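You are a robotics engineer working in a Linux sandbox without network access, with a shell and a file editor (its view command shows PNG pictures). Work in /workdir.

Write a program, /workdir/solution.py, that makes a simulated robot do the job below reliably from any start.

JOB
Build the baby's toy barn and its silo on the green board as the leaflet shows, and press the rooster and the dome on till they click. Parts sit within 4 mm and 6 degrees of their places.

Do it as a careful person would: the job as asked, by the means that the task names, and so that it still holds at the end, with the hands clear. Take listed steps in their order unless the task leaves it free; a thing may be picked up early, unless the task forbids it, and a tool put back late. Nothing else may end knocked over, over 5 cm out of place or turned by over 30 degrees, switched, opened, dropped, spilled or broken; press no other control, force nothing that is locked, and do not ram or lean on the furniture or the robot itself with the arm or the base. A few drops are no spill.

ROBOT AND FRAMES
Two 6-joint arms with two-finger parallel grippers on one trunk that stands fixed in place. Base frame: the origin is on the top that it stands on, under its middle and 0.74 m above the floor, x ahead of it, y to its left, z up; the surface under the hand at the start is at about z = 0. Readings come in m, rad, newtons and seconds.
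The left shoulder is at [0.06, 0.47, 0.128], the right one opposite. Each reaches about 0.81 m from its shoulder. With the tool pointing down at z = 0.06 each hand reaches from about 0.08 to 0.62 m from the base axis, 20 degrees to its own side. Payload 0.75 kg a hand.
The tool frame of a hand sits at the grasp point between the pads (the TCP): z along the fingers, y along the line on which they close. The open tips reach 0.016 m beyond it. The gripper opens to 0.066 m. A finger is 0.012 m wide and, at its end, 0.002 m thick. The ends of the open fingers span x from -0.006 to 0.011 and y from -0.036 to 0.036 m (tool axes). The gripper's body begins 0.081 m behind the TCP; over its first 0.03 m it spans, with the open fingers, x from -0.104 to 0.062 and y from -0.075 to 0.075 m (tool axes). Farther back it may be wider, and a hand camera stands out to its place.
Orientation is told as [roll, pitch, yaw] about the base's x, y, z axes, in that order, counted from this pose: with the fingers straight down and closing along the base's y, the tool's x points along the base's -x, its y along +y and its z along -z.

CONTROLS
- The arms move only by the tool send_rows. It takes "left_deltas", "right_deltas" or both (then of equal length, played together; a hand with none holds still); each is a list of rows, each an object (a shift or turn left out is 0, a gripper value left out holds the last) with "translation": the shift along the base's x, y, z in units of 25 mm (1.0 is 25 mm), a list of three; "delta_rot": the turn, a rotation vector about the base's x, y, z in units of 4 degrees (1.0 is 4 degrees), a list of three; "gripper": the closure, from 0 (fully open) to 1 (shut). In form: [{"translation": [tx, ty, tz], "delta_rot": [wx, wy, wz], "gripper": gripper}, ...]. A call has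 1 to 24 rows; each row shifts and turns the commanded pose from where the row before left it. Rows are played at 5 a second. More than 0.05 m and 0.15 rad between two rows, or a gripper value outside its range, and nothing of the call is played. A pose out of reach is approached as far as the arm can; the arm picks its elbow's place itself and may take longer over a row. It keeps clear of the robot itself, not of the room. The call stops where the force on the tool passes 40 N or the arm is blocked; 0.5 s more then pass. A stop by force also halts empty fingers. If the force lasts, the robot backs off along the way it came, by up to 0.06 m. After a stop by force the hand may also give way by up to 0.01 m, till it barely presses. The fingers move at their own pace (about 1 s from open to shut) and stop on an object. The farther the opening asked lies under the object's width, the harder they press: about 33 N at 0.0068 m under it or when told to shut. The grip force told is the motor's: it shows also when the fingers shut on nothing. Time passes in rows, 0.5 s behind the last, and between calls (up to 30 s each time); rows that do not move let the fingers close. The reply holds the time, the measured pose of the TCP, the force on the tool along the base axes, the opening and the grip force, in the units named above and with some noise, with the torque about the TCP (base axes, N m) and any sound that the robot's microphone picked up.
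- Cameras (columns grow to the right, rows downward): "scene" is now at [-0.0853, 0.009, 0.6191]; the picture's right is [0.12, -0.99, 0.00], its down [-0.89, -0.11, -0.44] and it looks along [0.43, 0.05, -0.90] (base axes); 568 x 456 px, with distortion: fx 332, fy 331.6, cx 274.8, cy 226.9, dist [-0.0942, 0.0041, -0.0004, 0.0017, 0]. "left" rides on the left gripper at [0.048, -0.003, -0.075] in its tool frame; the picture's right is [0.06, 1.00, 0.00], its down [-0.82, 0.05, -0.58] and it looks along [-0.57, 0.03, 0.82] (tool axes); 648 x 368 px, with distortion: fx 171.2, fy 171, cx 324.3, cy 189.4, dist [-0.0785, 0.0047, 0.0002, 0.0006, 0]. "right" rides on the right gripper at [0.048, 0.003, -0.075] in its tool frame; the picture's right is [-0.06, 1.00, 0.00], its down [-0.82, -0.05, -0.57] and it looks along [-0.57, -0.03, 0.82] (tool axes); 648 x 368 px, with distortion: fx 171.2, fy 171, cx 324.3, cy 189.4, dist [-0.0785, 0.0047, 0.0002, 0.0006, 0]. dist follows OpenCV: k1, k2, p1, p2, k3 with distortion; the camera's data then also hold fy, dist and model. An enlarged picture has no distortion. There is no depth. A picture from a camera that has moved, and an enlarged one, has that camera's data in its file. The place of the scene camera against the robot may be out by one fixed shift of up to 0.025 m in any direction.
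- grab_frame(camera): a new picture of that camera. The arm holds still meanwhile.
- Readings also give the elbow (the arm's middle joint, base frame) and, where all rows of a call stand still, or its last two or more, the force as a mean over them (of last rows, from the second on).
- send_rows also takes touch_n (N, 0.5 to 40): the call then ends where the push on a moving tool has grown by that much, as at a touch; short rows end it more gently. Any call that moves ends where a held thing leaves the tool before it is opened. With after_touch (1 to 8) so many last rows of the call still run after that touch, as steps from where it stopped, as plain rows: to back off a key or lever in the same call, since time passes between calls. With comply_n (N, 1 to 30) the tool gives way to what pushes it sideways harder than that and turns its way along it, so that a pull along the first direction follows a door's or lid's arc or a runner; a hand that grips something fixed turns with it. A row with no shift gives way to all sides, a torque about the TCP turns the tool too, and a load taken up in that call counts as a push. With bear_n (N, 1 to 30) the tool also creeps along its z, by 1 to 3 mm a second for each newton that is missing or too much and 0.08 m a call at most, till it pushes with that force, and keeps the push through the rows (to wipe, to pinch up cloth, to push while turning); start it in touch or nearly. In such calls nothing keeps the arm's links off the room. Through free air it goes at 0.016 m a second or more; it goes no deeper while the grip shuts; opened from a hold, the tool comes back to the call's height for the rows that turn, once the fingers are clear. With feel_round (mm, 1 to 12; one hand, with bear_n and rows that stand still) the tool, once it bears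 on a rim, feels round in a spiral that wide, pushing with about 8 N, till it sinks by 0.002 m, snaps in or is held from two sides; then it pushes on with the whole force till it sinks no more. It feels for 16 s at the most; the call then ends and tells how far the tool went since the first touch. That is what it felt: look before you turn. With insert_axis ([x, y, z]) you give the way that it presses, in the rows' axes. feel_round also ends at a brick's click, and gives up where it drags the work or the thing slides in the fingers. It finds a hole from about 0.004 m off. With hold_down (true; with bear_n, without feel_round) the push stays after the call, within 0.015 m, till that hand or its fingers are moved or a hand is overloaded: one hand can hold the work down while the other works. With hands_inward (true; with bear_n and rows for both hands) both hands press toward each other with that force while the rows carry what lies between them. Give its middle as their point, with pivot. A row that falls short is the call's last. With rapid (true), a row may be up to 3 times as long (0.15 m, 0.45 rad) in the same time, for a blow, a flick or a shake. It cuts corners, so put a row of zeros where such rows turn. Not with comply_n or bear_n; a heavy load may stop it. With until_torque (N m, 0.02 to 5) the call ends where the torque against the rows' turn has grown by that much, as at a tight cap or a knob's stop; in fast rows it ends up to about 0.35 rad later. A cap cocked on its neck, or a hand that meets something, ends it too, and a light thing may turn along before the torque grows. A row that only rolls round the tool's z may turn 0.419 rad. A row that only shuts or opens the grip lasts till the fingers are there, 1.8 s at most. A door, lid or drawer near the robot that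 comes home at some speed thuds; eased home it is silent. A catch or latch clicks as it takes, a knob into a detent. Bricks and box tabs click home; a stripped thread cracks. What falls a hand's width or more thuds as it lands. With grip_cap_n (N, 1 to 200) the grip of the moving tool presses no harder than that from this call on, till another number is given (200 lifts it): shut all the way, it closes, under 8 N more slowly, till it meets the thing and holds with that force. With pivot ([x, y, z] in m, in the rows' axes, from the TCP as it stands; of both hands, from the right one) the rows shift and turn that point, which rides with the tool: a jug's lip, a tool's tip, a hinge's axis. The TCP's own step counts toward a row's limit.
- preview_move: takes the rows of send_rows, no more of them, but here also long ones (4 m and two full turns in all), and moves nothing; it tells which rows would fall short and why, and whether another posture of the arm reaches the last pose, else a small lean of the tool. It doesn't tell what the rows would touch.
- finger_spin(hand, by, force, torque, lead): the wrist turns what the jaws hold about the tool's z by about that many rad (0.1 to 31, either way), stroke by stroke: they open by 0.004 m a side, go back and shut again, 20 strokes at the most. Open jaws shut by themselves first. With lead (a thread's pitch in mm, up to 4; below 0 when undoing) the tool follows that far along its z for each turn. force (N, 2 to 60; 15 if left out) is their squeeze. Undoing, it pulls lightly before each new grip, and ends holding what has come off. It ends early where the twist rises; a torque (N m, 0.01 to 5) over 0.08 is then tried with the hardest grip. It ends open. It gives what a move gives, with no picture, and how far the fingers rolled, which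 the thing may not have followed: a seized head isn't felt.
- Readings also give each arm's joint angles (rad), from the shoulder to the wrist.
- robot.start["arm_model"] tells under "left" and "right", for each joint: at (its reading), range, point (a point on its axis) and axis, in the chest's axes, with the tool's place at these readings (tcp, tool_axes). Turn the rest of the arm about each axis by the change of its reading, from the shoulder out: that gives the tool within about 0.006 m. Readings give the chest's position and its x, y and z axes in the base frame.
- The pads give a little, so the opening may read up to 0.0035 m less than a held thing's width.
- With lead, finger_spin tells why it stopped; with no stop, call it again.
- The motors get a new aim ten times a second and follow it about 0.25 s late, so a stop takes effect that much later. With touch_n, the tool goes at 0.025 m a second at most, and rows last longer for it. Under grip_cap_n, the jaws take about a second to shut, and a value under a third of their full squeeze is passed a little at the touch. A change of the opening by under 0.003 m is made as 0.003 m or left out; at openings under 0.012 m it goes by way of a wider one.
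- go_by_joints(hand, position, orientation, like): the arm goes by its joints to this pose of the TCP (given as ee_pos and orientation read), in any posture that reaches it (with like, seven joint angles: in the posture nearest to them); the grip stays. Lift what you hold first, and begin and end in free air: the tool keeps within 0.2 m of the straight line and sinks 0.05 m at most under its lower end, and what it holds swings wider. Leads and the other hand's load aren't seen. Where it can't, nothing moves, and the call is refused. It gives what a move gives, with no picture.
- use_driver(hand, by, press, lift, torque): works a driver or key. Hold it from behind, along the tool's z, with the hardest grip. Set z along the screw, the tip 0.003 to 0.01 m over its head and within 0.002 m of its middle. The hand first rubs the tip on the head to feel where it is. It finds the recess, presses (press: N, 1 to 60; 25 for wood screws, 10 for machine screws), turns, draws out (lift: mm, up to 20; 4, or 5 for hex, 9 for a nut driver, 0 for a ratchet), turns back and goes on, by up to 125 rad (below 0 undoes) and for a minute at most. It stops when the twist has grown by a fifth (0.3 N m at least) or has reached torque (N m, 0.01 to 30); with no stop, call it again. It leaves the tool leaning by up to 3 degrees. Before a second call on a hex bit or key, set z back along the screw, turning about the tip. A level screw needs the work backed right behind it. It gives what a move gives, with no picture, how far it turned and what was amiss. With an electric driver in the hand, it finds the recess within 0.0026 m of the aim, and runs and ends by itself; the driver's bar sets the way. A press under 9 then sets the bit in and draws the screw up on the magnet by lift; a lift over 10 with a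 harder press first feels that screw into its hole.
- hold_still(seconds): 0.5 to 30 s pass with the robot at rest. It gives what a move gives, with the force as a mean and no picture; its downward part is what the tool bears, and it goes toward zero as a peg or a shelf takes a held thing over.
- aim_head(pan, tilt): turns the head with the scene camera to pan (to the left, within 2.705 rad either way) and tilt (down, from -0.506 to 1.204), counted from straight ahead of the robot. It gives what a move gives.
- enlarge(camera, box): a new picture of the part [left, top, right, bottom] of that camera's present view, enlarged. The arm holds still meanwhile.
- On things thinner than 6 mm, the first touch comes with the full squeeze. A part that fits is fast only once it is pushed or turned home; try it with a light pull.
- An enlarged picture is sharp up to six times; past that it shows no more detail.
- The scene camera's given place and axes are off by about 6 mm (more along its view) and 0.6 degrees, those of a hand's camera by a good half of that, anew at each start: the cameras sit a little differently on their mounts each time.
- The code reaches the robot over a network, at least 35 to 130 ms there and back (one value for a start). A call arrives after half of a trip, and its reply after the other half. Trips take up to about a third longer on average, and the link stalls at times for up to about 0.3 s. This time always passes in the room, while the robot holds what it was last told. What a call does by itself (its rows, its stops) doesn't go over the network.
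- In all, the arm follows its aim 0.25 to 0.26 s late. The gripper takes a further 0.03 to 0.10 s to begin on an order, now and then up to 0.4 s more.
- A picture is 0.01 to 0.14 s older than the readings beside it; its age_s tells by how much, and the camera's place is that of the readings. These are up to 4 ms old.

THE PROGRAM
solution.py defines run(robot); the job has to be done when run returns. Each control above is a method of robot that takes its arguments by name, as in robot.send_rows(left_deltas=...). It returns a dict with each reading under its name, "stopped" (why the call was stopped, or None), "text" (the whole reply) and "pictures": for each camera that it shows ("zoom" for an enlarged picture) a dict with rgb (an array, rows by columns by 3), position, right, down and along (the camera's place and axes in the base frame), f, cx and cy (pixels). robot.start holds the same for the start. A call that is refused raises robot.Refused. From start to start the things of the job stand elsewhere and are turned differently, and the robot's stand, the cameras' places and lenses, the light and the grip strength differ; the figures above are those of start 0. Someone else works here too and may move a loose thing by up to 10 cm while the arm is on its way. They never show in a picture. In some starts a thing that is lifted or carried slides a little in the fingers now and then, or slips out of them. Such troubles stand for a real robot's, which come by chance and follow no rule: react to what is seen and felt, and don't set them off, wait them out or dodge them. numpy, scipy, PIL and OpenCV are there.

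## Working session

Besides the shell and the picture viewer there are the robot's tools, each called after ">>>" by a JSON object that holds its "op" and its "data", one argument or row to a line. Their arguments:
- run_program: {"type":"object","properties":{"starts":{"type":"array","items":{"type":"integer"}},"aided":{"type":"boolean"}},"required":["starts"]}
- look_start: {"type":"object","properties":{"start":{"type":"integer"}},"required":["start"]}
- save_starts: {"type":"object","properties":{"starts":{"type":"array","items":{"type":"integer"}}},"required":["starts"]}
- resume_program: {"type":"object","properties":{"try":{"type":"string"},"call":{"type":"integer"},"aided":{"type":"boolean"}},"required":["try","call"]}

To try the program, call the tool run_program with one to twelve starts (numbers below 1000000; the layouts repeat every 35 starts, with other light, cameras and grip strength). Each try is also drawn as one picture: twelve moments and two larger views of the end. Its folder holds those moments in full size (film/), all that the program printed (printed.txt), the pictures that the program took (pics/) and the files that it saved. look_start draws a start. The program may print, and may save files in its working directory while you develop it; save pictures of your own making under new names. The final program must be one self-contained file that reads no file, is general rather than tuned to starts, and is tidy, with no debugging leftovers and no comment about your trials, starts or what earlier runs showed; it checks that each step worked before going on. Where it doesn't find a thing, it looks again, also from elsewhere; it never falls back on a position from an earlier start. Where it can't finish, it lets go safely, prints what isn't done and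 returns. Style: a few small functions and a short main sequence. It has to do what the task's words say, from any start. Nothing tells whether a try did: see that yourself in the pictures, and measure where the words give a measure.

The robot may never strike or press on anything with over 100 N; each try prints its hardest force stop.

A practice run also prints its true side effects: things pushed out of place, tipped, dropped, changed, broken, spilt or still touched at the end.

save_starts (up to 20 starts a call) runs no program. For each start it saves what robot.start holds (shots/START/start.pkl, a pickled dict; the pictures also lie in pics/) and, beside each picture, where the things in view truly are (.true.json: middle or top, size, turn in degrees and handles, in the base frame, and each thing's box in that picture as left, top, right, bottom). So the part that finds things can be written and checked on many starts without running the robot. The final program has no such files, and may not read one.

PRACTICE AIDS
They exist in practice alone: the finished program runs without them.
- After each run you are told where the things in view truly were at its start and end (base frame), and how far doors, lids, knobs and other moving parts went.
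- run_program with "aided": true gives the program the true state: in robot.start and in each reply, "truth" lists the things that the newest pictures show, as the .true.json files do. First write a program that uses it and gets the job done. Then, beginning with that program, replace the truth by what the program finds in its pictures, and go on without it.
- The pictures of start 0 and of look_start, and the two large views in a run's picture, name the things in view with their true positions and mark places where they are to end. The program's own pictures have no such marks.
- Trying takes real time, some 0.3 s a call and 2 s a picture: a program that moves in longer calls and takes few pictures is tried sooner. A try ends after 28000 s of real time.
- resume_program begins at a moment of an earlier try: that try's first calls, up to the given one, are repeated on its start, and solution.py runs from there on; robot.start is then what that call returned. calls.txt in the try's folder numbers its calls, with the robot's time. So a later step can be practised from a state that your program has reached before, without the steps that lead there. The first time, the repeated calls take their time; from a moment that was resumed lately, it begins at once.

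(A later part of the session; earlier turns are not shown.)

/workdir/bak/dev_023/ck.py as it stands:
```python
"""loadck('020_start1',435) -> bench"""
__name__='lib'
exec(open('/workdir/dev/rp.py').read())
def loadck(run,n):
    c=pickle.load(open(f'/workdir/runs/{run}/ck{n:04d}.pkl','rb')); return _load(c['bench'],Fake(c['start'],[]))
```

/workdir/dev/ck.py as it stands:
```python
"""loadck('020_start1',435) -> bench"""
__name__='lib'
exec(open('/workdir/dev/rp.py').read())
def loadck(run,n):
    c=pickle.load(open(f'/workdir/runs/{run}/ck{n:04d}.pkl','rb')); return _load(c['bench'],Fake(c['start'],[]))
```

```bash
cd /workdir && cat dev/p4*.py; cat dev/u8.py dev/u9.py
```

```text
# ---------------------------------------------------------------- the arms

UPPER, CRANK, FORE, HAND = np.hypot(0.05955, 0.3), np.arctan2(0.05955, 0.3), 0.3, 0.19974
LIMITS = np.array([[-2.0, -1.75, CRANK + 0.15, -2.95, 0.2, -2.97], [2.0, 1.17, 3.03, 2.95, 2.14, 2.97]])
DOWN, SHOULDER, OPEN = pose(axes=np.diag([-1.0, 1, -1])), np.eye(6)[1], 66 * MM
GIVE = np.array([3, 3.8, 2.2, 9, 7, 10]) / 1000        # how far each joint yields, in rad per N m
FIRST_DOUBT = block_diag(spread((14, 14, 4), 0.3), 0.03 ** 2 * np.eye(6), 0.002 ** 2 * np.eye(2), spread(1.5, 0.6))
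HAND_BOXES = ((-36, -76, -116), (36, 76, -81)), ((-114, -26, -142), (-30, 26, -90)), ((-36, -38, -235), (36, 38, -110))


class Mishap(Exception):
    """A step went wrong."""


def links(q):
    """Elbow, wrist and tool pose, from the shoulder, at these joint angles."""
    q = np.moveaxis(q, -1, 0)
    waist = about(Z, q[0])
    elbow = UPPER * (waist @ about(Y, q[1] + CRANK))[..., :3, 2]
    fore = waist @ about(Y, q[1] + q[2])
    wrist = elbow + FORE * fore[..., :3, 2]
    axes = (fore @ about(Z, q[3]) @ about(Y, q[4]) @ about(Z, q[5]))[..., :3, :3]
    return elbow, wrist, pose(wrist + HAND * axes[..., 2], axes)


def angles(T):
    """The joint angles, elbow up, for tool poses from the shoulder; an arm that falls short is straight."""
    x, y, z = np.moveaxis(T[..., :3, 3] - HAND * T[..., :3, 2], -1, 0)
    waist = np.arctan2(y, x)
    bend = np.arccos(np.clip((x * x + y * y + z * z - UPPER ** 2 - FORE ** 2) / (2 * UPPER * FORE), -1, 1))
    lean = np.arctan2(np.hypot(x, y), z) - np.arctan2(FORE * np.sin(bend), UPPER + FORE * np.cos(bend))
    M = about(Y, -lean - bend) @ about(Z, -waist) @ T
    return np.stack([waist, lean - CRANK, bend + CRANK, np.arctan2(M[..., 1, 2], M[..., 0, 2]),
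                     np.arccos(np.clip(M[..., 2, 2], -1, 1)), np.arctan2(M[..., 2, 1], -M[..., 2, 0])], -1)


def leeway(q):
    """How far each joint is from its stops, and the wrist from the waist's axis, in shares of what is ample."""
    reach = UPPER * np.sin(q[..., 1:2] + CRANK) + FORE * np.sin(q[..., 1:2] + q[..., 2:3])
    joints = (np.minimum(q - LIMITS[0], LIMITS[1] - q) - 0.03) / [0.2, 0.2, 0.45, 0.5, 0.5, 0.25]
    return np.concatenate([joints, (reach - 0.08) / 0.06], -1)


def loads(q):
    """Roughly the torque (N m) that the arm's own weight puts on each joint."""
    q = np.moveaxis(q, -1, 0)
    up, across = np.cos(q[1] + q[2]), np.sin(q[1] + q[2])
    wrist = 0.88 * (across * np.cos(q[4]) + up * np.cos(q[3]) * np.sin(q[4]))
    roll = -0.88 * across * np.sin(q[3]) * np.sin(q[4])
    pitch = 0.88 * (up * np.sin(q[4]) + across * np.cos(q[3]) * np.cos(q[4]))
    elbow = 3.75 * across + wrist
    return np.stack([0 * elbow, 6.15 * np.sin(q[1] + CRANK) + elbow, elbow, roll, pitch, 0 * elbow], -1)


def lag(q, ways):
    """By how much the command has to lead joints that move these ways (-1 to 1), for friction and weight."""
    torques = loads(q)
    friction = [2.9, 0, 0, 2.2, 4.6, 3.3] + abs(torques) * [0, 2.8, 1.75, 0, 0, 0]
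    return (ways * friction - torques * [0, 3.2, 1.9, 9, 6.5, 0]) / 1000


def hand_balls(*openings):
    """Balls (x, y, z, radius) that fill the gripper at each of these openings, in the tool's axes."""
    finger = [(x, 24, -62, 19) for x in (-8, 11)]
    for z in (15, 10, 4, -4, -14, -27, -42):
        share = (16 - z) / 61
        radius = 1 + 11 * share
        finger += [(x, 5 * share + radius, z, radius)
                   for x in np.linspace(-2.1 - 22 * share + radius, 7.8 + 14 * share - radius, 3)]
    finger = np.vstack([np.array(finger) * MM + [0, opening / 2, 0, 0] for opening in openings])
    body = [(x, y, -96, 21) for x in (-14, 14) for y in (-56, -28, 0, 28, 56)]
    body += [(0, 0, -128, 40), (0, 0, -165, 35), (-84, 0, -116, 32), (-48, 0, -120, 26), (50, 0, -80, 15)]
    return np.vstack([finger, finger * [1, -1, 1, 1], np.array(body) * MM])


def solid(*boxes):
    shape = Shape()
    for low, high in boxes:
        shape.block(box(low, high))
    return shape


def camera_pose(picture):
    axes = np.c_[picture["right"], picture["down"], picture["along"]]
    return pose(picture["position"], Rotation.from_matrix(axes).as_matrix())


class Arm:
    """One arm: its readings, its command, and what has been learnt of where its hand truly is."""

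    def __init__(self, robot, name):
        self.robot, self.name, self.side = robot, name, 1 if name == "left" else -1
        self.shoulder = pose((0.06, 0.47 * self.side, 0.128))
        self.home = np.array([0, -0.6, 1.75, 0, 1.8, 0])
        self.hand = Frame(np.eye(4), shape=solid(*HAND_BOXES))
        self.fingers = [Frame(np.eye(4), self.hand, finger_shape(side)) for side in (1, -1)]
        self.forearm = Frame(np.eye(4), shape=solid(((-42, -36, -330), (42, 36, 35))))
        self.upper = Frame(np.eye(4), shape=solid(((-45, -45, -55), (45, 45, 320))))
        self.foot = Frame(self.shoulder, shape=foot_shape())
        self.snags = []                 # the joint angles at which something has gone wrong
        self.errors = np.zeros(20)      # of the base (6), the joints (6), their sag (2) and the tool (6)
        self.doubt = FIRST_DOUBT.copy()
        self.held, self.pinch, self.clicked, self.bias = None, 0.0, False, np.zeros(6)
        self.skew = np.zeros(6)         # from the tool's reading to what the camera's data tell, which is steadier
        self.read(robot.start)
        self.mount = inverse(self.shoulder @ links(self.joints)[2]) @ camera_pose(robot.start["pictures"][name])
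        self.camera = Frame(self.mount.copy(), self.hand)

    # -- where the hand is

    @property
    def away(self):
        return bool(abs(self.joints - self.home).max() > 0.1)

    def base(self, errors):
        return moved(self.shoulder, errors[:6])

    def slack(self, q, errors):
        return errors[6:12] + (loads(q) - [0, 6, 3.5, 0, 0, 0]) * np.r_[0, errors[12:14], 0, 0, 0]

    def pose_at(self, q, errors=None):
        e = self.errors if errors is None else errors
        return self.base(e) @ links(q + self.slack(q, e))[2] @ moved(np.eye(4), e[14:])

    def joints_for(self, T):
        e = self.errors
        q = angles(inverse(self.base(e)) @ T @ inverse(moved(np.eye(4), e[14:])))
        return q - self.slack(q, e)

    def balls(self, q, *openings):
        """Balls that fill the arm at these joint angles: their middles and their radii."""
        q = q + self.slack(q, self.errors)
        elbow, wrist, tool = links(q)
        corner = UPPER * np.cos(CRANK) * (about(Z, q[..., 0]) @ about(Y, q[..., 1]))[..., None, :3, 2]
        hand, shares = hand_balls(*openings), np.linspace(0, 1, 7)[:, None]
        middles = np.concatenate([carry(tool, hand[:, :3]), corner * shares[3:],
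                                  elbow[..., None, :] * (1 - shares) + wrist[..., None, :] * shares], -2)
        return carry(self.base(self.errors), middles), np.r_[hand[:, 3], np.array([25, 25, 42, 48, 55] + [42] * 6) * MM]

    def load(self, q):
        """Points on the held part at these joint angles; the tool's middle if there is none."""
        points = carry(self.held.T, self.held.shape.edges[::7, :3]) if self.held else np.zeros((1, 3))
        return carry(self.pose_at(q), points)

    def note(self, told):
        """Takes in a reading of the tool's pose. The hand's place grows less sure as it travels."""
        q = angles(inverse(self.shoulder) @ told)
        way = np.abs(q - getattr(self, "joints", q)).max()
        self.doubt[14:, 14:] += spread(0.6, 0.2) * min(way, 1)
        self.joints, self.hand.T = q, self.pose_at(q)
        self.forearm.T = pose(carry(self.hand.T, -HAND * Z)) @ about(Z, q[0]) @ about(Y, q[1] + q[2])
        self.upper.T = self.shoulder @ about(Z, q[0]) @ about(Y, q[1] + CRANK / 2)

    def note_camera(self, picture):
        self.skew = gap(camera_pose(picture) @ inverse(self.mount), self.told)
        self.note(moved(self.told, self.skew))

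    def read(self, reply):
        axes = Rotation.from_euler("xyz", reply[self.name + "_orientation"]).as_matrix()
        self.told = pose(reply[self.name + "_ee_pos"], axes) @ DOWN
        self.note(moved(self.told, self.skew))
        self.width, self.force = reply[self.name + "_width"], np.array(reply[self.name + "_contact_force"])
        self.clicked |= any(line.startswith("heard") and ("snap" in line or "click" in line)
                            for line in reply["text"].splitlines())
        for side, finger in zip((1, -1), self.fingers):
            finger.T = pose(side * self.width / 2 * Y)

    def in_grip(self, scale=1.0):
        """The held part with the play that it has between the pads, where the rooster's round foot may roll."""
        part, roll = self.held, 4 * scale * (self.held.name == "rooster" and self.pinch > 10 * MM)
        between_pads = play(part, self.hand.T, (2 * scale, 0.2, 2 * scale), (0.4, 4 * scale, 0.4))
        return {part: between_pads + play(part, part.world, 0, (0, 0, roll))}

    def hand_doubt(self):
        """The uncertainty of the hand's pose, and how that pose follows the arm's errors."""
        T = self.pose_at(self.joints)
        slopes = np.array([gap(self.pose_at(self.joints, self.errors + 1e-5 * e), T) for e in np.eye(20)]).T * 1e5
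        return slopes @ self.doubt @ slopes.T, slopes

    def learn(self, left):
        """Corrects the arm's errors by the hand's pose as it was fitted, with the uncertainty that is left."""
        before, slopes = self.hand_doubt()
        gain = self.doubt @ slopes.T @ np.linalg.inv(before)
        self.errors = self.errors + gain @ gap(self.hand.T, self.pose_at(self.joints))
        self.doubt = self.doubt - gain @ (before - left) @ gain.T
        self.doubt[14:, 14:] += spread(0.3, 0.1)
        self.hand.T, self.foot.T = self.pose_at(self.joints), self.base(self.errors)

    # -- moving

    def sync(self):
        """Makes sure of the commanded pose, by giving it anew."""
        aim = self.joints + lag(self.joints, 0)
        command = self.shoulder @ links(aim)[2]
        turns = Rotation.from_matrix((command @ DOWN)[:3, :3]).as_euler("xyz")
        try:
            self.read(self.robot.go_by_joints(hand=self.name, position=list(command[:3, 3]), orientation=list(turns)))
        except self.robot.Refused as reason:
            print(f"The {self.name} arm's command is only estimated:", reason)
        self.aim, self.command, self.bias = aim, command, np.zeros(6)

    def send(self, aims, opening=None):
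        """Commands these joint angles in turn, a row or as many as it takes for each."""
        rows = []
        for aim in aims:
            T = self.shoulder @ links(aim)[2]
            step = gap(T, self.command)
            count = 1 + int(max(np.linalg.norm(step[:3]) / 0.049, np.linalg.norm(step[3:]) / 0.149))
            step = step / count
            rows += [{"translation": list(step[:3] / 0.025), "delta_rot": list(step[3:] / (4 * DEG))}] * count
            self.aim, self.command = aim, T
        if opening is not None:
            rows[0] = dict(rows[0], gripper=float(np.clip(1 - opening / OPEN, 0, 1)))
        for first in range(0, len(rows), 24):
            reply = self.robot.send_rows(**{self.name + "_deltas": rows[first:first + 24]})
            self.read(reply)
            if reply["stopped"]:
                self.aim, self.command = self.joints, moved(self.told, self.skew)
                raise Mishap(f"the {self.name} arm was stopped: {reply['stopped']}")

    def follow(self, waypoints, pace, opening=None):
        """Goes through joint angles at about this many metres a row, easing in and out."""
        path = np.vstack([self.joints, waypoints])
        fine = np.concatenate([np.linspace(a, b, 8, endpoint=False) for a, b in zip(path, path[1:])] + [path[-1:]])
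        poses = links(fine)[2]
        steps = np.array([gap(b, a) for a, b in zip(poses, poses[1:])])
        way = np.r_[0, np.cumsum(np.linalg.norm(steps.reshape(-1, 2, 3), axis=2).dot(np.diag([1, 0.27])).max(1))]
        count = int(way[-1] / pace) + 1
        marks = np.cumsum([0, 0.5] + [1] * (count - 1) + [0.35, 0.15])
        path = np.array([np.interp(marks / marks[-1] * way[-1], way, q) for q in fine.T]).T
        ways = np.tanh((path[1:] - path[np.maximum(np.arange(len(path) - 1) - 2, 0)]) / 0.003)
        self.send(path[1:] + lag(path[1:], ways) + self.bias, opening)
        self.bias = 0.7 * self.bias + 0.4 * np.clip(path[-1] - self.joints, -0.015, 0.015)

    def slide(self, goal, pace=12 * MM):
        """Moves the hand straight to a pose, or as far as its joints allow."""
        start = self.hand.T
        q = self.joints_for(np.array([moved(start, share * gap(goal, start)) for share in np.linspace(0.2, 1, 5)]))
        q = q[np.cumprod(leeway(q).min(-1) > min(leeway(self.joints).min(), 0) - 0.1) > 0]
        if len(q):
            self.follow(q, pace)

    def settle(self, goal, frame, shift, angle, tries=16):
        """Nudges the joints, a pulse at a time, till a frame on the hand is this near (mm, degrees) to a pose."""
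        weights = np.linalg.inv(np.sqrt(spread(shift, angle))) @ block_diag(goal[:3, :3].T, goal[:3, :3].T)
        for _ in range(tries):
            miss = weights @ gap(goal, frame.world)
            ride = inverse(self.hand.T) @ frame.world
            slopes = weights @ np.array([gap(self.pose_at(self.joints + 1e-4 * e) @ ride, frame.world)
                                         for e in np.eye(6)]).T * 1e4
            step = np.linalg.solve(slopes.T @ slopes + np.diag([9, 9, 9, 4, 4, 2]) * 1e4, slopes.T @ miss)
            if abs(slopes @ step).max() < 1:
                break
            q = self.joints + step
            pulse = lag(q, np.tanh(step / 0.0008)) + np.clip(0.7 * step, -0.006, 0.006)
            self.send(q + self.bias + [pulse, lag(q, 0)])
            self.bias += 0.3 * np.clip(q - self.joints, -0.01, 0.01)

    def grasp_for(self, frame, T):
        """The pose of the hand at which a frame on it has this pose."""
        return T @ inverse(frame.world) @ self.hand.T

    def arc(self, q, height):
        """The joint angles at which the shoulder alone has raised the hand by this much from q."""
        return q - SHOULDER * height / np.hypot(*links(q)[2][:2, 3])

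    def sink(self, depth):
        """Lowers the hand by the shoulder alone, which leaves the other joints as they were set."""
        q, aim = self.joints, self.aim.copy()
        aim[1] = (q + lag(q, 1))[1] + self.bias[1]
        self.send([aim + self.arc(q, -share * depth) - q for share in (0.3, 0.7, 1, 1)])

    def push(self, frame, goal, force):
        """Leads a frame on the hand to a pose, and beyond it by what makes it press straight down with a force."""
        q, ride = self.joints_for(self.grasp_for(frame, goal)), inverse(self.hand.T) @ frame.world
        drops = np.array([(goal - self.pose_at(q + 1e-4 * e) @ ride)[2, 3] for e in np.eye(6)]) * 1e4
        self.send([q + lag(q, np.tanh(drops / 0.1)) + self.bias + GIVE * drops * force] * 2)

    def grip(self, opening):
        self.send([self.aim] * 3, opening)
__name__='lib'
exec(open('/workdir/dev/ck.py').read())
def note(*a): print('  ',*a)
# re-run spot on saved wide pictures; close pictures are looked up among those saved
for run,tag in (('029_start82','S095'),('029_start88','S092'),('029_start90','S167'),('029_start84','S051'),('029_start85','S086')):
    b,pics=load(run,tag); group,arm,cam=b.args; wide=View(pics[0],cam)
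    closes=[View(p,Frame(b.level@camera_pose(p))) for p in pics[1:]]
    def view(arm,points):
        c=points.mean(0); d=[abs(v.project(c)[0]-v.size/2).max()/v.size[0] for v in closes]
        return closes[int(np.argmin(d))] if min(d)<0.3 else None
    b.view=view; t=time.time(); ok=b.spot(group,wide,None); r=group[0]
    print(run,r.name,ok,r.place*1000,'middle',carry(r.world,np.vstack(r.shape.corners).max(0)*[0,0,.5])*1000,'tilt %.0f'%(np.arccos(r.world[2,2])/DEG),'%.0fs'%(time.time()-t))
    if ok:
        step=[s for s in STEPS if s[0]==r.name][-1]
        try: choose_leg(b,[r],goal_of(b,step).world)
        except Mishap as m: print(m)
__name__='lib'
exec(open('/workdir/dev/ck.py').read())
import re
n=[int(l.split()[-2]) for l in open('runs/029_start85/log.txt') if l.startswith('==== STEP 13')]
b=loadck('029_start85',n[-1]); dome=spares(b,STEPS[-1])[0]; goal=goal_of(b,STEPS[-1]).world; things=b.but(dome)
print(dome.place,dome.T[2,2])
for a in b.arms: print(a.name,grasp_costs(a,dome,dome.world,LIFTS,things)[0],grasp_costs(a,dome,goal,entry_heights(dome,goal),things)[0])
_m=meeting; log=[]
def meeting(*a):
    t=time.time(); r=_m(*a); log.append((time.time()-t,r[0],np.degrees(np.arccos(a[1][:3,2]@a[3][:3,2])),np.degrees(np.arccos(abs(a[1][:3,1]@a[3][:3,1])))))
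    if len(log)>=300: raise KeyboardInterrupt
    return r
try: print(best_leg(b.arms,dome,goal,things)[0])
except KeyboardInterrupt: pass
log=np.array(log); print(len(log),log[:,0].sum(),(log[:,0]>.02).sum(),np.isfinite(log[:,1]).sum()); print(log[log[:,0]>.02][:25])
```

```bash
cd /workdir && cat /tmp/ed.py; cat dev/mk.sh dev/mkd.sh dev/mkf.sh dev/ck.py; cat dev/x_debug.py dev/x_fault.py
```

```text
def sub(path,old,new):
    s=open('/workdir/dev/'+path).read(); assert s.count(old)==1,(path,old,s.count(old)); open('/workdir/dev/'+path,'w').write(s.replace(old,new))
def swap(path,start,end,new):
    s=open('/workdir/dev/'+path).read(); assert s.count(start)==1,(path,start,s.count(start)); a=s.index(start); b=s.index(end,a+1) if end else len(s)
    open('/workdir/dev/'+path,'w').write(s[:a]+new+s[b:])
import glob,os
P={int(os.path.basename(f)[1]):os.path.basename(f) for f in glob.glob('/workdir/dev/p[0-9]*.py')}
#!/bin/bash
# mk.sh [extra files]: solution.py = p*.py + extras; without extras the note(...) lines are left out
cd /workdir
if [ $# -eq 0 ]; then cat dev/p[0-9]*.py | grep -v '^ *note(' > solution.py; else cat dev/p[0-9]*.py "$@" > solution.py; fi
python3 -m py_compile solution.py && wc -l solution.py
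#!/bin/bash
# mkd.sh [checkpoint.pkl|-] [last step] [extra files]: solution.py with debugging, optionally resuming from a checkpoint
cd /workdir; echo > /tmp/ck.py
if [ -n "$1" ] && [ "$1" != "-" ]; then echo "CK='$(base64 -w0 $1)'" >> /tmp/ck.py; python3 -c "import pickle;print('resume at call',pickle.load(open('$1','rb'))['n'])"; fi
[ -n "$2" ] && echo "ONLY=$2" >> /tmp/ck.py
shift; shift
dev/mk.sh "$@" /tmp/ck.py dev/x_debug.py
#!/bin/bash
# mkf.sh 'python settings': debug build with injected drops
cd /workdir; echo "$1" > /tmp/ck.py; dev/mk.sh /tmp/ck.py dev/x_debug.py dev/x_fault.py
"""loadck('020_start1',435) -> bench"""
__name__='lib'
exec(open('/workdir/dev/rp.py').read())
def loadck(run,n):
    c=pickle.load(open(f'/workdir/runs/{run}/ck{n:04d}.pkl','rb')); return _load(c['bench'],Fake(c['start'],[]))


# ================================================================ development only
import pickle, base64, traceback, time as _time
np.set_printoptions(precision=1, suppress=True, linewidth=200)
def st(d): return np.r_[d[:3]/MM,d[3:]/DEG]
def note(*a): print(*[st(x) if isinstance(x,np.ndarray) and x.shape==(6,) else x for x in a])
def overlay(view,things,others):
    im=view.rgb[...,::-1].copy()
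    for t in traces_of([view],things,others):
        off,cl=t.offsets(3)
        for p,o,c in zip(t.pixels,off,cl):
            cv2.circle(im,(int(p[0]*16),int(p[1]*16)),12,(0,255,0) if c>0 and abs(o)<1.2 else (0,255,255) if c>0 else (255,0,255),-1,cv2.LINE_AA,4)
    return im
class Spy:
    def __init__(s,robot): s.r=robot; s.start=robot.start; s.Refused=robot.Refused; s.n=0; s.t=0; s.truth={}; s.pics=[]
    def __getattr__(s,name):
        def call(**k):
            r=getattr(s.r,name)(**k); s.n+=1; s.t=r.get('t',s.t); s.last=r
            if r.get('stopped'): print(f'  STOPPED c{s.n} t{s.t}',r['stopped'],'|',' '.join(l for l in r['text'].split('\n') if 'width' in l or 'contact' in l or 'ee_pos' in l or 'joint' in l))
            for line in r['text'].split('\n'):
                if 'hear' in line.lower(): print(f'  SOUND c{s.n}',line)
                elif name=='send_rows' and not r.get('stopped') and not line.startswith(('left_','right_','t:','chest','head','truth','left joints','right joints')): print(f'  TEXT c{s.n}',line[:300])
            if name=='enlarge': s.pics.append(r['pictures']['zoom'])
            return r
        return call
def _save(b):
    ids={}; out=[]
    def enc(o):
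        if isinstance(o,Spy): return ('robot',)
        for k,v in SHAPES.items():
            if o is v: return ('shape',k)
        if isinstance(o,(Bench,Arm,Frame,Shape)):
            if id(o) not in ids:
                ids[id(o)]=len(out); out.append(None); out[ids[id(o)]]=(type(o).__name__,{k:enc(v) for k,v in o.__dict__.items() if k not in('send',)})
            return ('ref',ids[id(o)])
        if isinstance(o,list): return ('list',[enc(v) for v in o])
        if isinstance(o,tuple): return ('tuple',[enc(v) for v in o])
        return ('raw',o)
    enc(b); return pickle.dumps(out)
def _load(out,robot):
    out=pickle.loads(out); objs=[object.__new__(globals()[n]) for n,_ in out]
    def dec(e):
        return robot if e[0]=='robot' else SHAPES[e[1]] if e[0]=='shape' else objs[e[1]] if e[0]=='ref' else [dec(v) for v in e[1]] if e[0]=='list' else tuple(dec(v) for v in e[1]) if e[0]=='tuple' else e[1]
    for o,(n,d) in zip(objs,out):
        o.__dict__.update({k:dec(v) for k,v in d.items()})
    return objs[0]
def _lens(r): return {'pictures':{k:dict(p,rgb=np.zeros(p['rgb'].shape[:2]+(0,))) for k,p in r.start['pictures'].items()}}
def _snap(bench,*args):
    bench.args=list(args); s=_save(bench); del bench.args; bench.robot.pics.clear(); return s
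def _keep(tag,snap,robot):
    pickle.dump((snap,_lens(robot),[dict(p,rgb=cv2.imencode('.jpg',p['rgb'],[1,95])[1]) for p in robot.pics]),open(f'{tag}.pkl','wb'))
_n=[0]
_look=Bench.look
def look(self,arm,loose,points):
    other=self.other(arm); before={f:f.T.copy() for f in (arm.hand,other.hand,*loose)}; snap=_snap(self,arm,list(loose),list(loose.values()),points)
    try: views=_look(self,arm,loose,points)
    except Mishap:
        _n[0]+=1; _keep(f'L{_n[0]:03d}',snap,self.robot); print(f'L{_n[0]:03d} c{self.robot.n} denied'); raise
    _n[0]+=1; _keep(f'L{_n[0]:03d}',snap,self.robot)
    s=f'L{_n[0]:03d} c{self.robot.n} t{self.robot.t:.0f} {arm.name[0]} hand{st(gap(arm.hand.T,before[arm.hand]))}'
    if other.away: s+=f' obs{st(gap(other.hand.T,before[other.hand]))}'
    for f in loose: s+=f' {f.name[:5]}{st(gap(f.T,before[f]))}'+','.join('%.2f/%d'%support([v],f,self.screens()) for v in views)
    print(s.replace('  ',' ').replace('[ ','['),flush=True)
    return views
Bench.look=look
_spot=Bench.spot
def spot(self,group,wide,arm):
    snap=_snap(self,group,arm,wide.camera); ok=_spot(self,group,wide,arm); _n[0]+=1; root=group[0]
    self.robot.pics.insert(0,dict(rgb=wide.rgb,f=wide.f,cx=wide.centre[0]+.5,cy=wide.centre[1]+.5)); _keep(f'S{_n[0]:03d}',snap,self.robot)
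    print(f'S{_n[0]:03d} c{self.robot.n}',root.name,ok,root.place*1000,'yaw %.1f'%(heading(root.world)/DEG),'up %.2f'%root.world[2,2],'pics',len(self.robot.pics)-1,arm and arm.name,flush=True)
    return ok
Bench.spot=spot
_settle=Arm.settle
def settle(self,goal,frame,shift,angle,*a):
    log=[]; send=self.send
    def spy(*b,**k):
        send(*b,**k); log.append(st(gap(inverse(goal)@frame.world,np.eye(4))))
    log.append(st(gap(inverse(goal)@frame.world,np.eye(4)))); self.send=spy
    try: _settle(self,goal,frame,shift,angle,*a)
    finally: del self.send
    tol=np.r_[np.broadcast_to(shift,3),np.broadcast_to(angle,3)]
    print('     settle',len(log)-1,' '.join('%s%.1f'%('xyzabc'[abs(l/tol).argmax()],(l/tol)[abs(l/tol).argmax()]) for l in log))
Arm.settle=settle
_ck=globals().get('CK'); _ck=_ck and pickle.loads(base64.b64decode(_ck)); _only=globals().get('ONLY',99)
def _check(bench,what):
    r=bench.robot; print(f'==== {what} call {r.n} t{r.t:.0f}',flush=True)
    pickle.dump(dict(n=r.n,what=what,bench=_save(bench),start=_lens(r)),open(f'ck{r.n:04d}.pkl','wb'))
_build=build
def build(bench,step):
    _check(bench,f'STEP {STEPS.index(step)+1} {step[0]}')
    if STEPS.index(step)>=_only: raise Unfinished('enough')
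    _build(bench,step)
_recover=recover
def recover(bench):
    _check(bench,'RECOVER'); _recover(bench)
if _ck:
    def prepare(bench):
        if _ck['what']=='RECOVER': recover(bench)
    def _init(self,robot):
        b=_load(_ck['bench'],robot); self.__dict__=b.__dict__; robot.start=_ck['start']; robot.n=_ck['n']
    Bench.__init__=_init
_run=run
def run(robot):
    import sys, builtins
    log=open('log.txt','w'); brief=[]
    def quiet(*a,**k):
        line=' '.join(map(str,a)); log.write(line+'\n'); log.flush()
        if line.startswith(('Mishap','Stopped','Not done','Done','Traceback')): builtins.print(line[-600:])
    globals()['print']=quiet
    try: _run(Spy(robot))
    except Exception: print('Traceback '+traceback.format_exc())


# ================================================================ development only: drops in mid-carry
_DROPS=dict(globals().get('DROPS',{'drum':4,'dome':1,'roof':2})); _armed=[None]; _rng=[None]; _since=[0]
_travel=Bench.travel
def travel(self,arm,q,opening=None):
    if _rng[0] is None: _rng[0]=np.random.default_rng(int(abs(arm.robot.start['pictures']['scene']['f'])*1000))
    if arm.held and _DROPS.get(arm.held.name,0)>0 and abs(q-arm.home).max()>0.1 and _since[0]<2: _armed[0]=arm
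    try: _travel(self,arm,q,opening)
    finally: _armed[0]=None
Bench.travel=travel
_put=put
def put(bench,arm,goal):
    _put(bench,arm,goal); _since[0]=0
def _send_rows(s,**k):
    call=Spy.__getattr__(s,'send_rows'); arm=_armed[0]
    if arm is None or arm.name+'_deltas' not in k or len(k[arm.name+'_deltas'])<6: return call(**k)
    key=arm.name+'_deltas'; rows=list(k[key]); i=int(_rng[0].integers(0,len(rows)-4)); _armed[0]=None
    _DROPS[arm.held.name]-=1; _since[0]+=1
    rows[i]=dict(rows[i],gripper=0.0); call(**{key:rows[:i+4]}); r=dict(call(**{key:[{'gripper':1.0}]*2}))
    print('Mishap injected:',arm.held.name,'row',i,'of',len(rows),'at',r[arm.name+'_ee_pos']); r['stopped']='injected drop'
    return r
Spy.send_rows=_send_rows
if globals().get('NOBARN'):
    def undone(bench):
        return [step for step in STEPS[-3:] if not (step[0] in bench.clicked if step[0] in BUTTONS else seated(bench, step))]
    _assemble=assemble
    def _roof(bench):
        goal=goal_of(bench,STEPS[ROOF]); goal.T=raised(goal.T,0.03); _since[0]=0
        arm=fetch(bench,spares(bench,STEPS[ROOF]),goal.world)
        goal.T=goal.T@best_turn(bench,arm,goal.world)[1]
        bench.travel(arm,arm.joints_for(arm.grasp_for(arm.held,raised(goal.world,0.04))))
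        _DROPS['roof']=0; set_down(bench,arm); clear_hands(bench)
    def assemble(bench):
        try: _assemble(bench); print('Done silo')
        except Unfinished as e: print('Stopped silo',e); bench.lost=[]
        insist(bench,_roof,bench); print('Done roof')
```

```bash
cd /workdir && cat dev/p1*.py dev/p2*.py
```

```text
"""Builds the toy barn and its silo on the green board, in the leaflet's order.

Every part has an edge model. The models are fitted to the pictures of the head and hand
cameras, which gives the true poses of hands, parts and places; the arms are steered by those.
"""
import itertools
from collections import namedtuple
from operator import attrgetter

import cv2
import numpy as np
from scipy.linalg import block_diag
from scipy.spatial import ConvexHull
from scipy.spatial.transform import Rotation

MM, DEG = 0.001, np.pi / 180
X, Y, Z = np.eye(3)
RANDOM = np.random.default_rng(0)


# ---------------------------------------------------------------- poses

def unit(v):
    return v / np.maximum(np.linalg.norm(v, axis=-1, keepdims=True), 1e-12)


def pose(place=(0, 0, 0), axes=np.eye(3)):
    T = np.zeros(np.broadcast_shapes(np.shape(place)[:-1], np.shape(axes)[:-2]) + (4, 4))
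    T[..., :3, :3], T[..., :3, 3], T[..., 3, 3] = axes, place, 1
    return T


def about(axis, angles):
    """The poses turned by these angles about an axis."""
    cross, angles = np.cross(np.eye(3), axis), np.asarray(angles)[..., None, None]
    return pose(axes=np.eye(3) + np.sin(angles) * cross + (1 - np.cos(angles)) * (cross @ cross))


def turn(rotvec):
    return pose(axes=Rotation.from_rotvec(rotvec).as_matrix())


def inverse(T):
    return np.linalg.inv(T)


def carry(T, points):
    return points @ T[..., :3, :3].swapaxes(-1, -2) + (T[:3, 3] if T.ndim == 2 else T[..., None, :3, 3])


def moved(T, step):
    """T shifted by step[:3] and turned about its own origin by step[3:]."""
    return pose(T[:3, 3] + step[:3], turn(step[3:])[:3, :3] @ T[:3, :3])


def gap(goal, T):
    """The step that moves T to the goal."""
    return np.r_[goal[:3, 3] - T[:3, 3], Rotation.from_matrix(goal[:3, :3] @ T[:3, :3].T).as_rotvec()]


def raised(T, height):
    return pose(np.multiply.outer(height, Z)) @ T


def heading(T):
    return np.arctan2(T[1, 0], T[0, 0])


def spread(shift, angle):
    """A covariance from the uncertainty of a shift (mm) and of a turn (degrees), each per axis or for all."""
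    return np.diag(np.r_[np.broadcast_to(shift, 3) * MM, np.broadcast_to(angle, 3) * DEG] ** 2)


def play(frame, pivot, shift, angle):
    """The covariance of a frame that may shift and turn this much in the axes of a pivot, and about it."""
    axes = pivot[:3, :3]
    lever = np.block([[axes, np.cross(axes.T, frame.place - pivot[:3, 3]).T], [np.zeros((3, 3)), axes]])
    return lever @ spread(shift, angle) @ lever.T


# ---------------------------------------------------------------- shapes (drawn in mm, kept in m)

GREEN, RED, WHITE, GREY, BLUE, SLATE, YELLOW, WOOD, BLACK = range(9)


def box(low, high):
    return np.array(list(itertools.product(*zip(low, high))), float)


def ring(radius, z, count=12):
    angles = np.arange(count) * 2 * np.pi / count
    return np.c_[radius * np.cos(angles), radius * np.sin(angles), np.full(count, z)]


class Shape:
    """Points along a thing's edges, each with its two faces' normals, and convex blocks that fill the thing."""

    def __init__(self, spacing=3.0):
        self.spacing = spacing
        self.edges = np.zeros((0, 13))      # point, two normals, two colours, rounding, is it sharp
        self.blocks = []                    # the planes of each block
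        self.corners = []                   # the corners of each block

    def add(self, points, first, second, colour, beyond=None, rounding=0.0, sharp=True):
        facts = [colour, colour if beyond is None else beyond, rounding * MM, sharp]
        columns = [points * MM, unit(np.array(first, float)), unit(np.array(second, float)), facts]
        rows = np.hstack([np.broadcast_to(c, (len(points), np.shape(c)[-1])) for c in columns])
        self.edges = np.vstack([self.edges, rows])

    def edge(self, a, b, first, second, colour, spacing=None, **more):
        count = max(2, round(np.linalg.norm(b - a) / (spacing or self.spacing)))
        self.add(a + np.outer((np.arange(count) + 0.5) / count, b - a), first, second, colour, **more)

    def block(self, corners):
        corners = np.array(corners, float) * MM
        hull = ConvexHull(corners)
        self.blocks.append(np.unique(hull.equations.round(6), axis=0))
        self.corners.append(corners[hull.vertices])

    def prism(self, outline, low, high, colour, axes=np.eye(3), **more):
        """The edges of an anticlockwise outline drawn out from low to high along the last of the axes."""
        outline = np.array(outline, float)
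        sides = np.roll(outline, -1, 0) - outline
        normals = unit(np.c_[sides[:, 1], -sides[:, 0]]) @ axes[:2]
        bottom, top = (outline @ axes[:2] + level * axes[2] for level in (low, high))
        for i in range(len(outline)):
            j = (i + 1) % len(outline)
            self.edge(bottom[i], bottom[j], -axes[2], normals[i], colour, **more)
            self.edge(top[i], top[j], axes[2], normals[i], colour, **more)
            if sides[i, 0] * sides[j, 1] > sides[i, 1] * sides[j, 0]:
                self.edge(bottom[j], top[j], normals[i], normals[j], colour, **more)

    def cuboid(self, low, high, colour, **more):
        (a, b, c), (d, e, f) = low, high
        self.prism([(a, b), (d, b), (d, e), (a, e)], c, f, colour, **more)
        self.block(box(low, high))

    def lathe(self, profile, colour, centre=(0, 0, 0), count=60):
        """A turned shape; the profile lists (radius, height) upward along the outside."""
        profile = np.array(profile, float)
        sides = np.diff(profile, axis=0)
        normals = unit(np.c_[sides[:, 1], -sides[:, 0]])
        half = turn(np.pi / count * Z)[:3, :3]
        for i, normal in enumerate(normals):
            steps = max(1, round(np.linalg.norm(sides[i]) / min(self.spacing, 2)))
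            faces = ring(*normal, count)
            for k in range(steps if abs(normal[0]) > 0.01 else 0):
                radius, z = profile[i] + sides[i] * (k + 0.5) / steps
                self.add(ring(radius, z, count) + centre, faces @ half, faces @ half.T, colour, sharp=False)
            if i:
                many = int(np.clip(2 * np.pi * profile[i, 0] / self.spacing, 20, count))
                self.add(ring(*profile[i], many) + centre, ring(*normals[i - 1], many), ring(*normal, many),
                         colour, sharp=normals[i - 1] @ normal < 0.5)

    def paint(self, outline, normal, colour, beyond):
        """The border of a patch of colour; it runs anticlockwise about the face's normal."""
        outline = np.array(outline, float)
        for a, b in zip(outline, np.roll(outline, -1, 0)):
            out = 0.02 * unit(np.cross(b - a, normal))
            self.edge(a, b, normal - out, normal + out, colour, beyond=beyond)


class Frame:
    """A pose that may ride on another one, with the shape of the thing that is there."""

    haunts = ()     # the frames at which the thing may well turn up if it is missed

    def __init__(self, T, parent=None, shape=None, name=""):
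        self.T, self.parent, self.shape, self.name = T, parent, shape, name

    @property
    def world(self):
        return self.T if self.parent is None else self.parent.world @ self.T

    @world.setter
    def world(self, T):
        self.T = T if self.parent is None else inverse(self.parent.world) @ T

    @property
    def place(self):
        return self.world[:3, 3]

    def attach(self, parent):
        world, self.parent = self.world, parent
        self.world = world

    @property
    def corners(self):
        return carry(self.world, np.vstack(self.shape.corners))

    @property
    def root(self):
        return self if self.parent is None else self.parent.root

    def rides_on(self, other):
        return self is other or (self.parent is not None and self.parent.rides_on(other))


# ---------------------------------------------------------------- the toy

ACROSS_Y, ACROSS_X = np.array([X, Z, -Y]), np.array([Y, Z, X])
SOCKETS = [(-110, 48), (-110, -48), (30, 48), (30, -48)]
PEG, PEG_TOP = np.array([100, 0, 0]) * MM, 130 * MM
BASES, BASE_TOP = ("board", "stand", "holder"), 22 * MM     # the flat things that others stand in, and their height


def board_shape():
    shape = Shape(5)
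    shape.prism([(-145, -80), (145, -80), (145, 80), (-145, 80)], 2.6, 22, GREEN)
    shape.block(box((-145, -80, 0), (145, 80, 20)))
    for (x, y), (out, along) in itertools.product(SOCKETS, ((X, Y), (Y, X), (-X, Y), (-Y, X))):
        middle = np.array([x, y, 20.6]) + 10.5 * out
        shape.edge(middle - 10.5 * along, middle + 10.5 * along, Z - out, -out, GREEN, spacing=1.5)
    shape.spacing = 2
    shape.lathe([(5, 22), (5, 129), (4, 130), (0, 130)], WOOD, PEG / MM, 24)
    shape.block(np.vstack([ring(5, 22), ring(5, 130)]) + PEG / MM)
    return shape


def post_shape():
    shape, outline = Shape(3), []
    for quarter in range(4):
        spin = turn(quarter * 90 * DEG * Z)
        outline += [spin[:2, :2] @ p for p in [(5.2, -3.55), (5.2, 3.55), (10, 3.55), (10, 10), (3.55, 10)]]
        shape.block(carry(spin, box((3.55, 3.55, 0), (10, 10, 99))))
    shape.block(box((-5.2, -5.2, 0), (5.2, 5.2, 99)))
    shape.prism(outline, 0, 99, WHITE, rounding=1.0)
    return shape


def holder_shape():
    shape = Shape(5)
    shape.cuboid((-35, -110, 0), (35, 110, 19), WOOD)
    return shape


def wall_shape(half, windows):
    shape = Shape(3)
    shape.prism([(-half, 0), (half, 0), (half, 84), (-half, 84)], -3, 3, RED, ACROSS_Y, rounding=0.8)
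    if windows:
        shape.block(box((-half, -3, 0), (half, 3, 84)))
        frames = [(x - 13, x + 13, 35.6, 64.1) for x in windows]
    else:
        doorway = (abs(shape.edges[:, 0]) < 31 * MM) & (shape.edges[:, 2] < MM)
        shape.edges = shape.edges[~doorway]
        for low, high in (((-half, -3, 0), (-25, 3, 84)), ((25, -3, 0), (half, 3, 84)), ((-25, -3, 58), (25, 3, 84))):
            shape.block(box(low, high))
        frames = [(-31.2, 31.2, 0, 64.2)]
    for a, b, low, high in frames:
        outline = np.array([(a, -3.3, low), (b, -3.3, low), (b, -3.3, high), (a, -3.3, high)])
        shape.paint(outline, -Y, WHITE, RED)
        shape.paint(outline * (-1, -1, 1), Y, WHITE, RED)
    shape.edges = shape.edges[(shape.edges[:, 9] == RED) | (shape.edges[:, 2] > MM / 2)]
    return shape


def stand_shape():
    shape = Shape(6)
    shape.cuboid((-70, -97, 0), (70, 97, 8), WOOD)
    for slot, side in itertools.product((-75, -25, 25, 75), (-12, 4)):
        shape.cuboid((-70, slot + side, 8), (70, slot + side + 8, 22), WOOD)
    return shape


def roof_shape():
    shape = Shape(4)
    gable = [(-64.7, 0), (64.7, 0), (64.7, 6), (42, 42), (0, 60), (-42, 42), (-64.7, 6)]
    shape.prism(gable, -87, 87, GREY, ACROSS_X)
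    shape.block([(x, y, z) for x in (-87, 87) for y, z in gable])
    shape.edges[shape.edges[:, 2] < MM / 10, 9:11] = WHITE
    shape.spacing = 2
    shape.cuboid((-15, -15, 50), (15, 15, 86), WHITE, rounding=1.0)
    shape.spacing = 1
    shape.lathe([(2.8, 86), (2.8, 96.4), (2.2, 97), (0, 97)], WOOD, count=24)
    shape.block(np.vstack([ring(2.8, 86, 6), ring(2.8, 97, 6)]))
    return shape


def rooster_shape():
    shape = Shape(1.5)
    body = [(-5.8, 17.2), (5.3, 17.2), (13, 23), (14.4, 30.3), (14.5, 44), (11.3, 46.8), (8, 44), (5.9, 34),
            (-7.3, 33.5), (-11, 44), (-18, 46.7), (-23.5, 42), (-23.7, 33.4)]
    shape.prism(body, -2.5, 2.5, YELLOW, ACROSS_Y, rounding=0.3)
    for piece in ((0, 1, 2, 3, 7, 8), (3, 4, 5, 6, 7), (0, 8, 9, 10, 11, 12)):
        shape.block([(body[i][0], y, body[i][1]) for i in piece for y in (-2.5, 2.5)])
    shape.prism([(14.4, 45.4), (15.2, 49.6), (11.4, 51.5), (6.6, 49.8), (8.4, 45.4)], -2, 2, RED, ACROSS_Y)
    shape.lathe([(9 - 1e-3, 0), (9, 0), (9, 12), (4, 18.5)], YELLOW, count=40)
    shape.block(np.vstack([ring(9, 0), ring(9, 12), ring(4, 18.5)]))
    return shape


def drum_shape():
    shape = Shape(3)
    shape.lathe([(0, 0), (23.8, 0), (25, 1.2), (25, 46.8), (23.8, 48), (6.6, 48), (5.4, 45)], SLATE)
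    for stripe, side in itertools.product((12, 36), (1, -1)):
        shape.add(ring(25.2, stripe + side, 30), ring(1, -0.02 * side, 30), ring(1, 0.02 * side, 30), WHITE, BLUE)
    shape.block(np.vstack([ring(25, 0.5, 16), ring(25, 43, 16), ring(22, 47.5, 16)]))
    return shape


def dome_shape():
    shape, angles = Shape(3), np.linspace(0, np.pi / 2, 16)
    profile = [(0, 0), (26, 0)] + list(zip(26 * np.cos(angles), 13 + 21 * np.sin(angles)))
    shape.lathe(profile, WHITE, count=90)
    shape.block(np.vstack([ring(*profile[i]) for i in (1, 2, 6, 10, 14)]))
    return shape


def finger_shape(side):
    """One finger in the tool's axes, with its pad at y = 0."""
    shape, mirror = Shape(1.5), np.array([1, side, 1])
    front, back = np.array([7.8, 0, 16]), np.array([-2.1, 0, 16])
    ridge, spine = np.array([2.04, 4.32, -10]), np.array([-3.54, 1, -10])
    for a, b, first, second in ((front, back, Z, -Y),
                                (front + 2 * Y, front + 2 * Y + 2 * ridge, np.cross(ridge, Y), np.cross(X, ridge)),
                                (back, back + 3 * spine, np.cross(Y, spine), np.cross(spine, X))):
        shape.edge(a * mirror, b * mirror, first * mirror, second * mirror, BLACK)
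    tip = [front, back, front + 2 * Y, back + 2 * Y]
    shape.block(np.array(tip + [(22, 5, -45), (22, 29, -45), (-24, 5, -45), (-24, 20, -45)]) * mirror)
    shape.block(box((-26, 5, -81), (30, 42, -40)) * mirror)
    return shape


def leaflet_shape():
    shape = Shape(10)
    slope = np.array([X, [0, 0.454, 0.891], [0, -0.891, 0.454]])
    shape.prism([(-210, 0), (210, 0), (210, 297), (-210, 297)], -1, 0, WHITE, slope)
    shape.block([(x, y, z) for x in (-210, 210) for y, z in ((0, 0), (135, 265), (193, 0))])
    return shape


def carton_shape():
    """The box of animals, with a margin. It is known by the red band along its foot."""
    shape, outline = Shape(), np.array([(-100, 0, 0), (100, 0, 0), (100, 0, 36), (-100, 0, 36)])
    for a, b in zip(outline, np.roll(outline, -1, 0)):
        out = unit(np.cross(b - a, -Y))
        shape.edge(a, b, -Y, Y + 0.02 * out, RED, spacing=np.linalg.norm(b - a) / 20)
    shape.block(box((-110, 0, 0), (110, 100, 145)))
    return shape


def fixtures_shape():
    """The wall behind the table and the camera mast, in the base frame."""
    shape = Shape()
    shape.block(box((780, -900, 0), (900, 900, 900)))
    shape.block(np.vstack([box((-40, -35, 0), (35, 35, 0)), box((-170, -40, 700), (-50, 40, 700))]))
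    shape.block(np.vstack([ring(60, 0, 8), ring(50, 30, 8)]))
    return shape


def foot_shape():
    """The room round an arm's foot that the robot keeps its hands out of, from the shoulder."""
    shape = Shape()
    shape.block(np.vstack([ring(107, z, 20) for z in (-128, -42)]) + (7, 0, 0))
    shape.block(np.vstack([ring(48, z) for z in (-128, 28)]))
    return shape


SHAPES = {"leaflet": leaflet_shape(), "carton": carton_shape(), "holder": holder_shape(), "stand": stand_shape(),
          "board": board_shape(), "post": post_shape(), "window wall": wall_shape(64.3, (-25.85, 25.85)),
          "end wall": wall_shape(42.3, (0,)), "door wall": wall_shape(64.3, ()), "roof": roof_shape(),
          "rooster": rooster_shape(), "drum": drum_shape(), "dome": dome_shape()}
```

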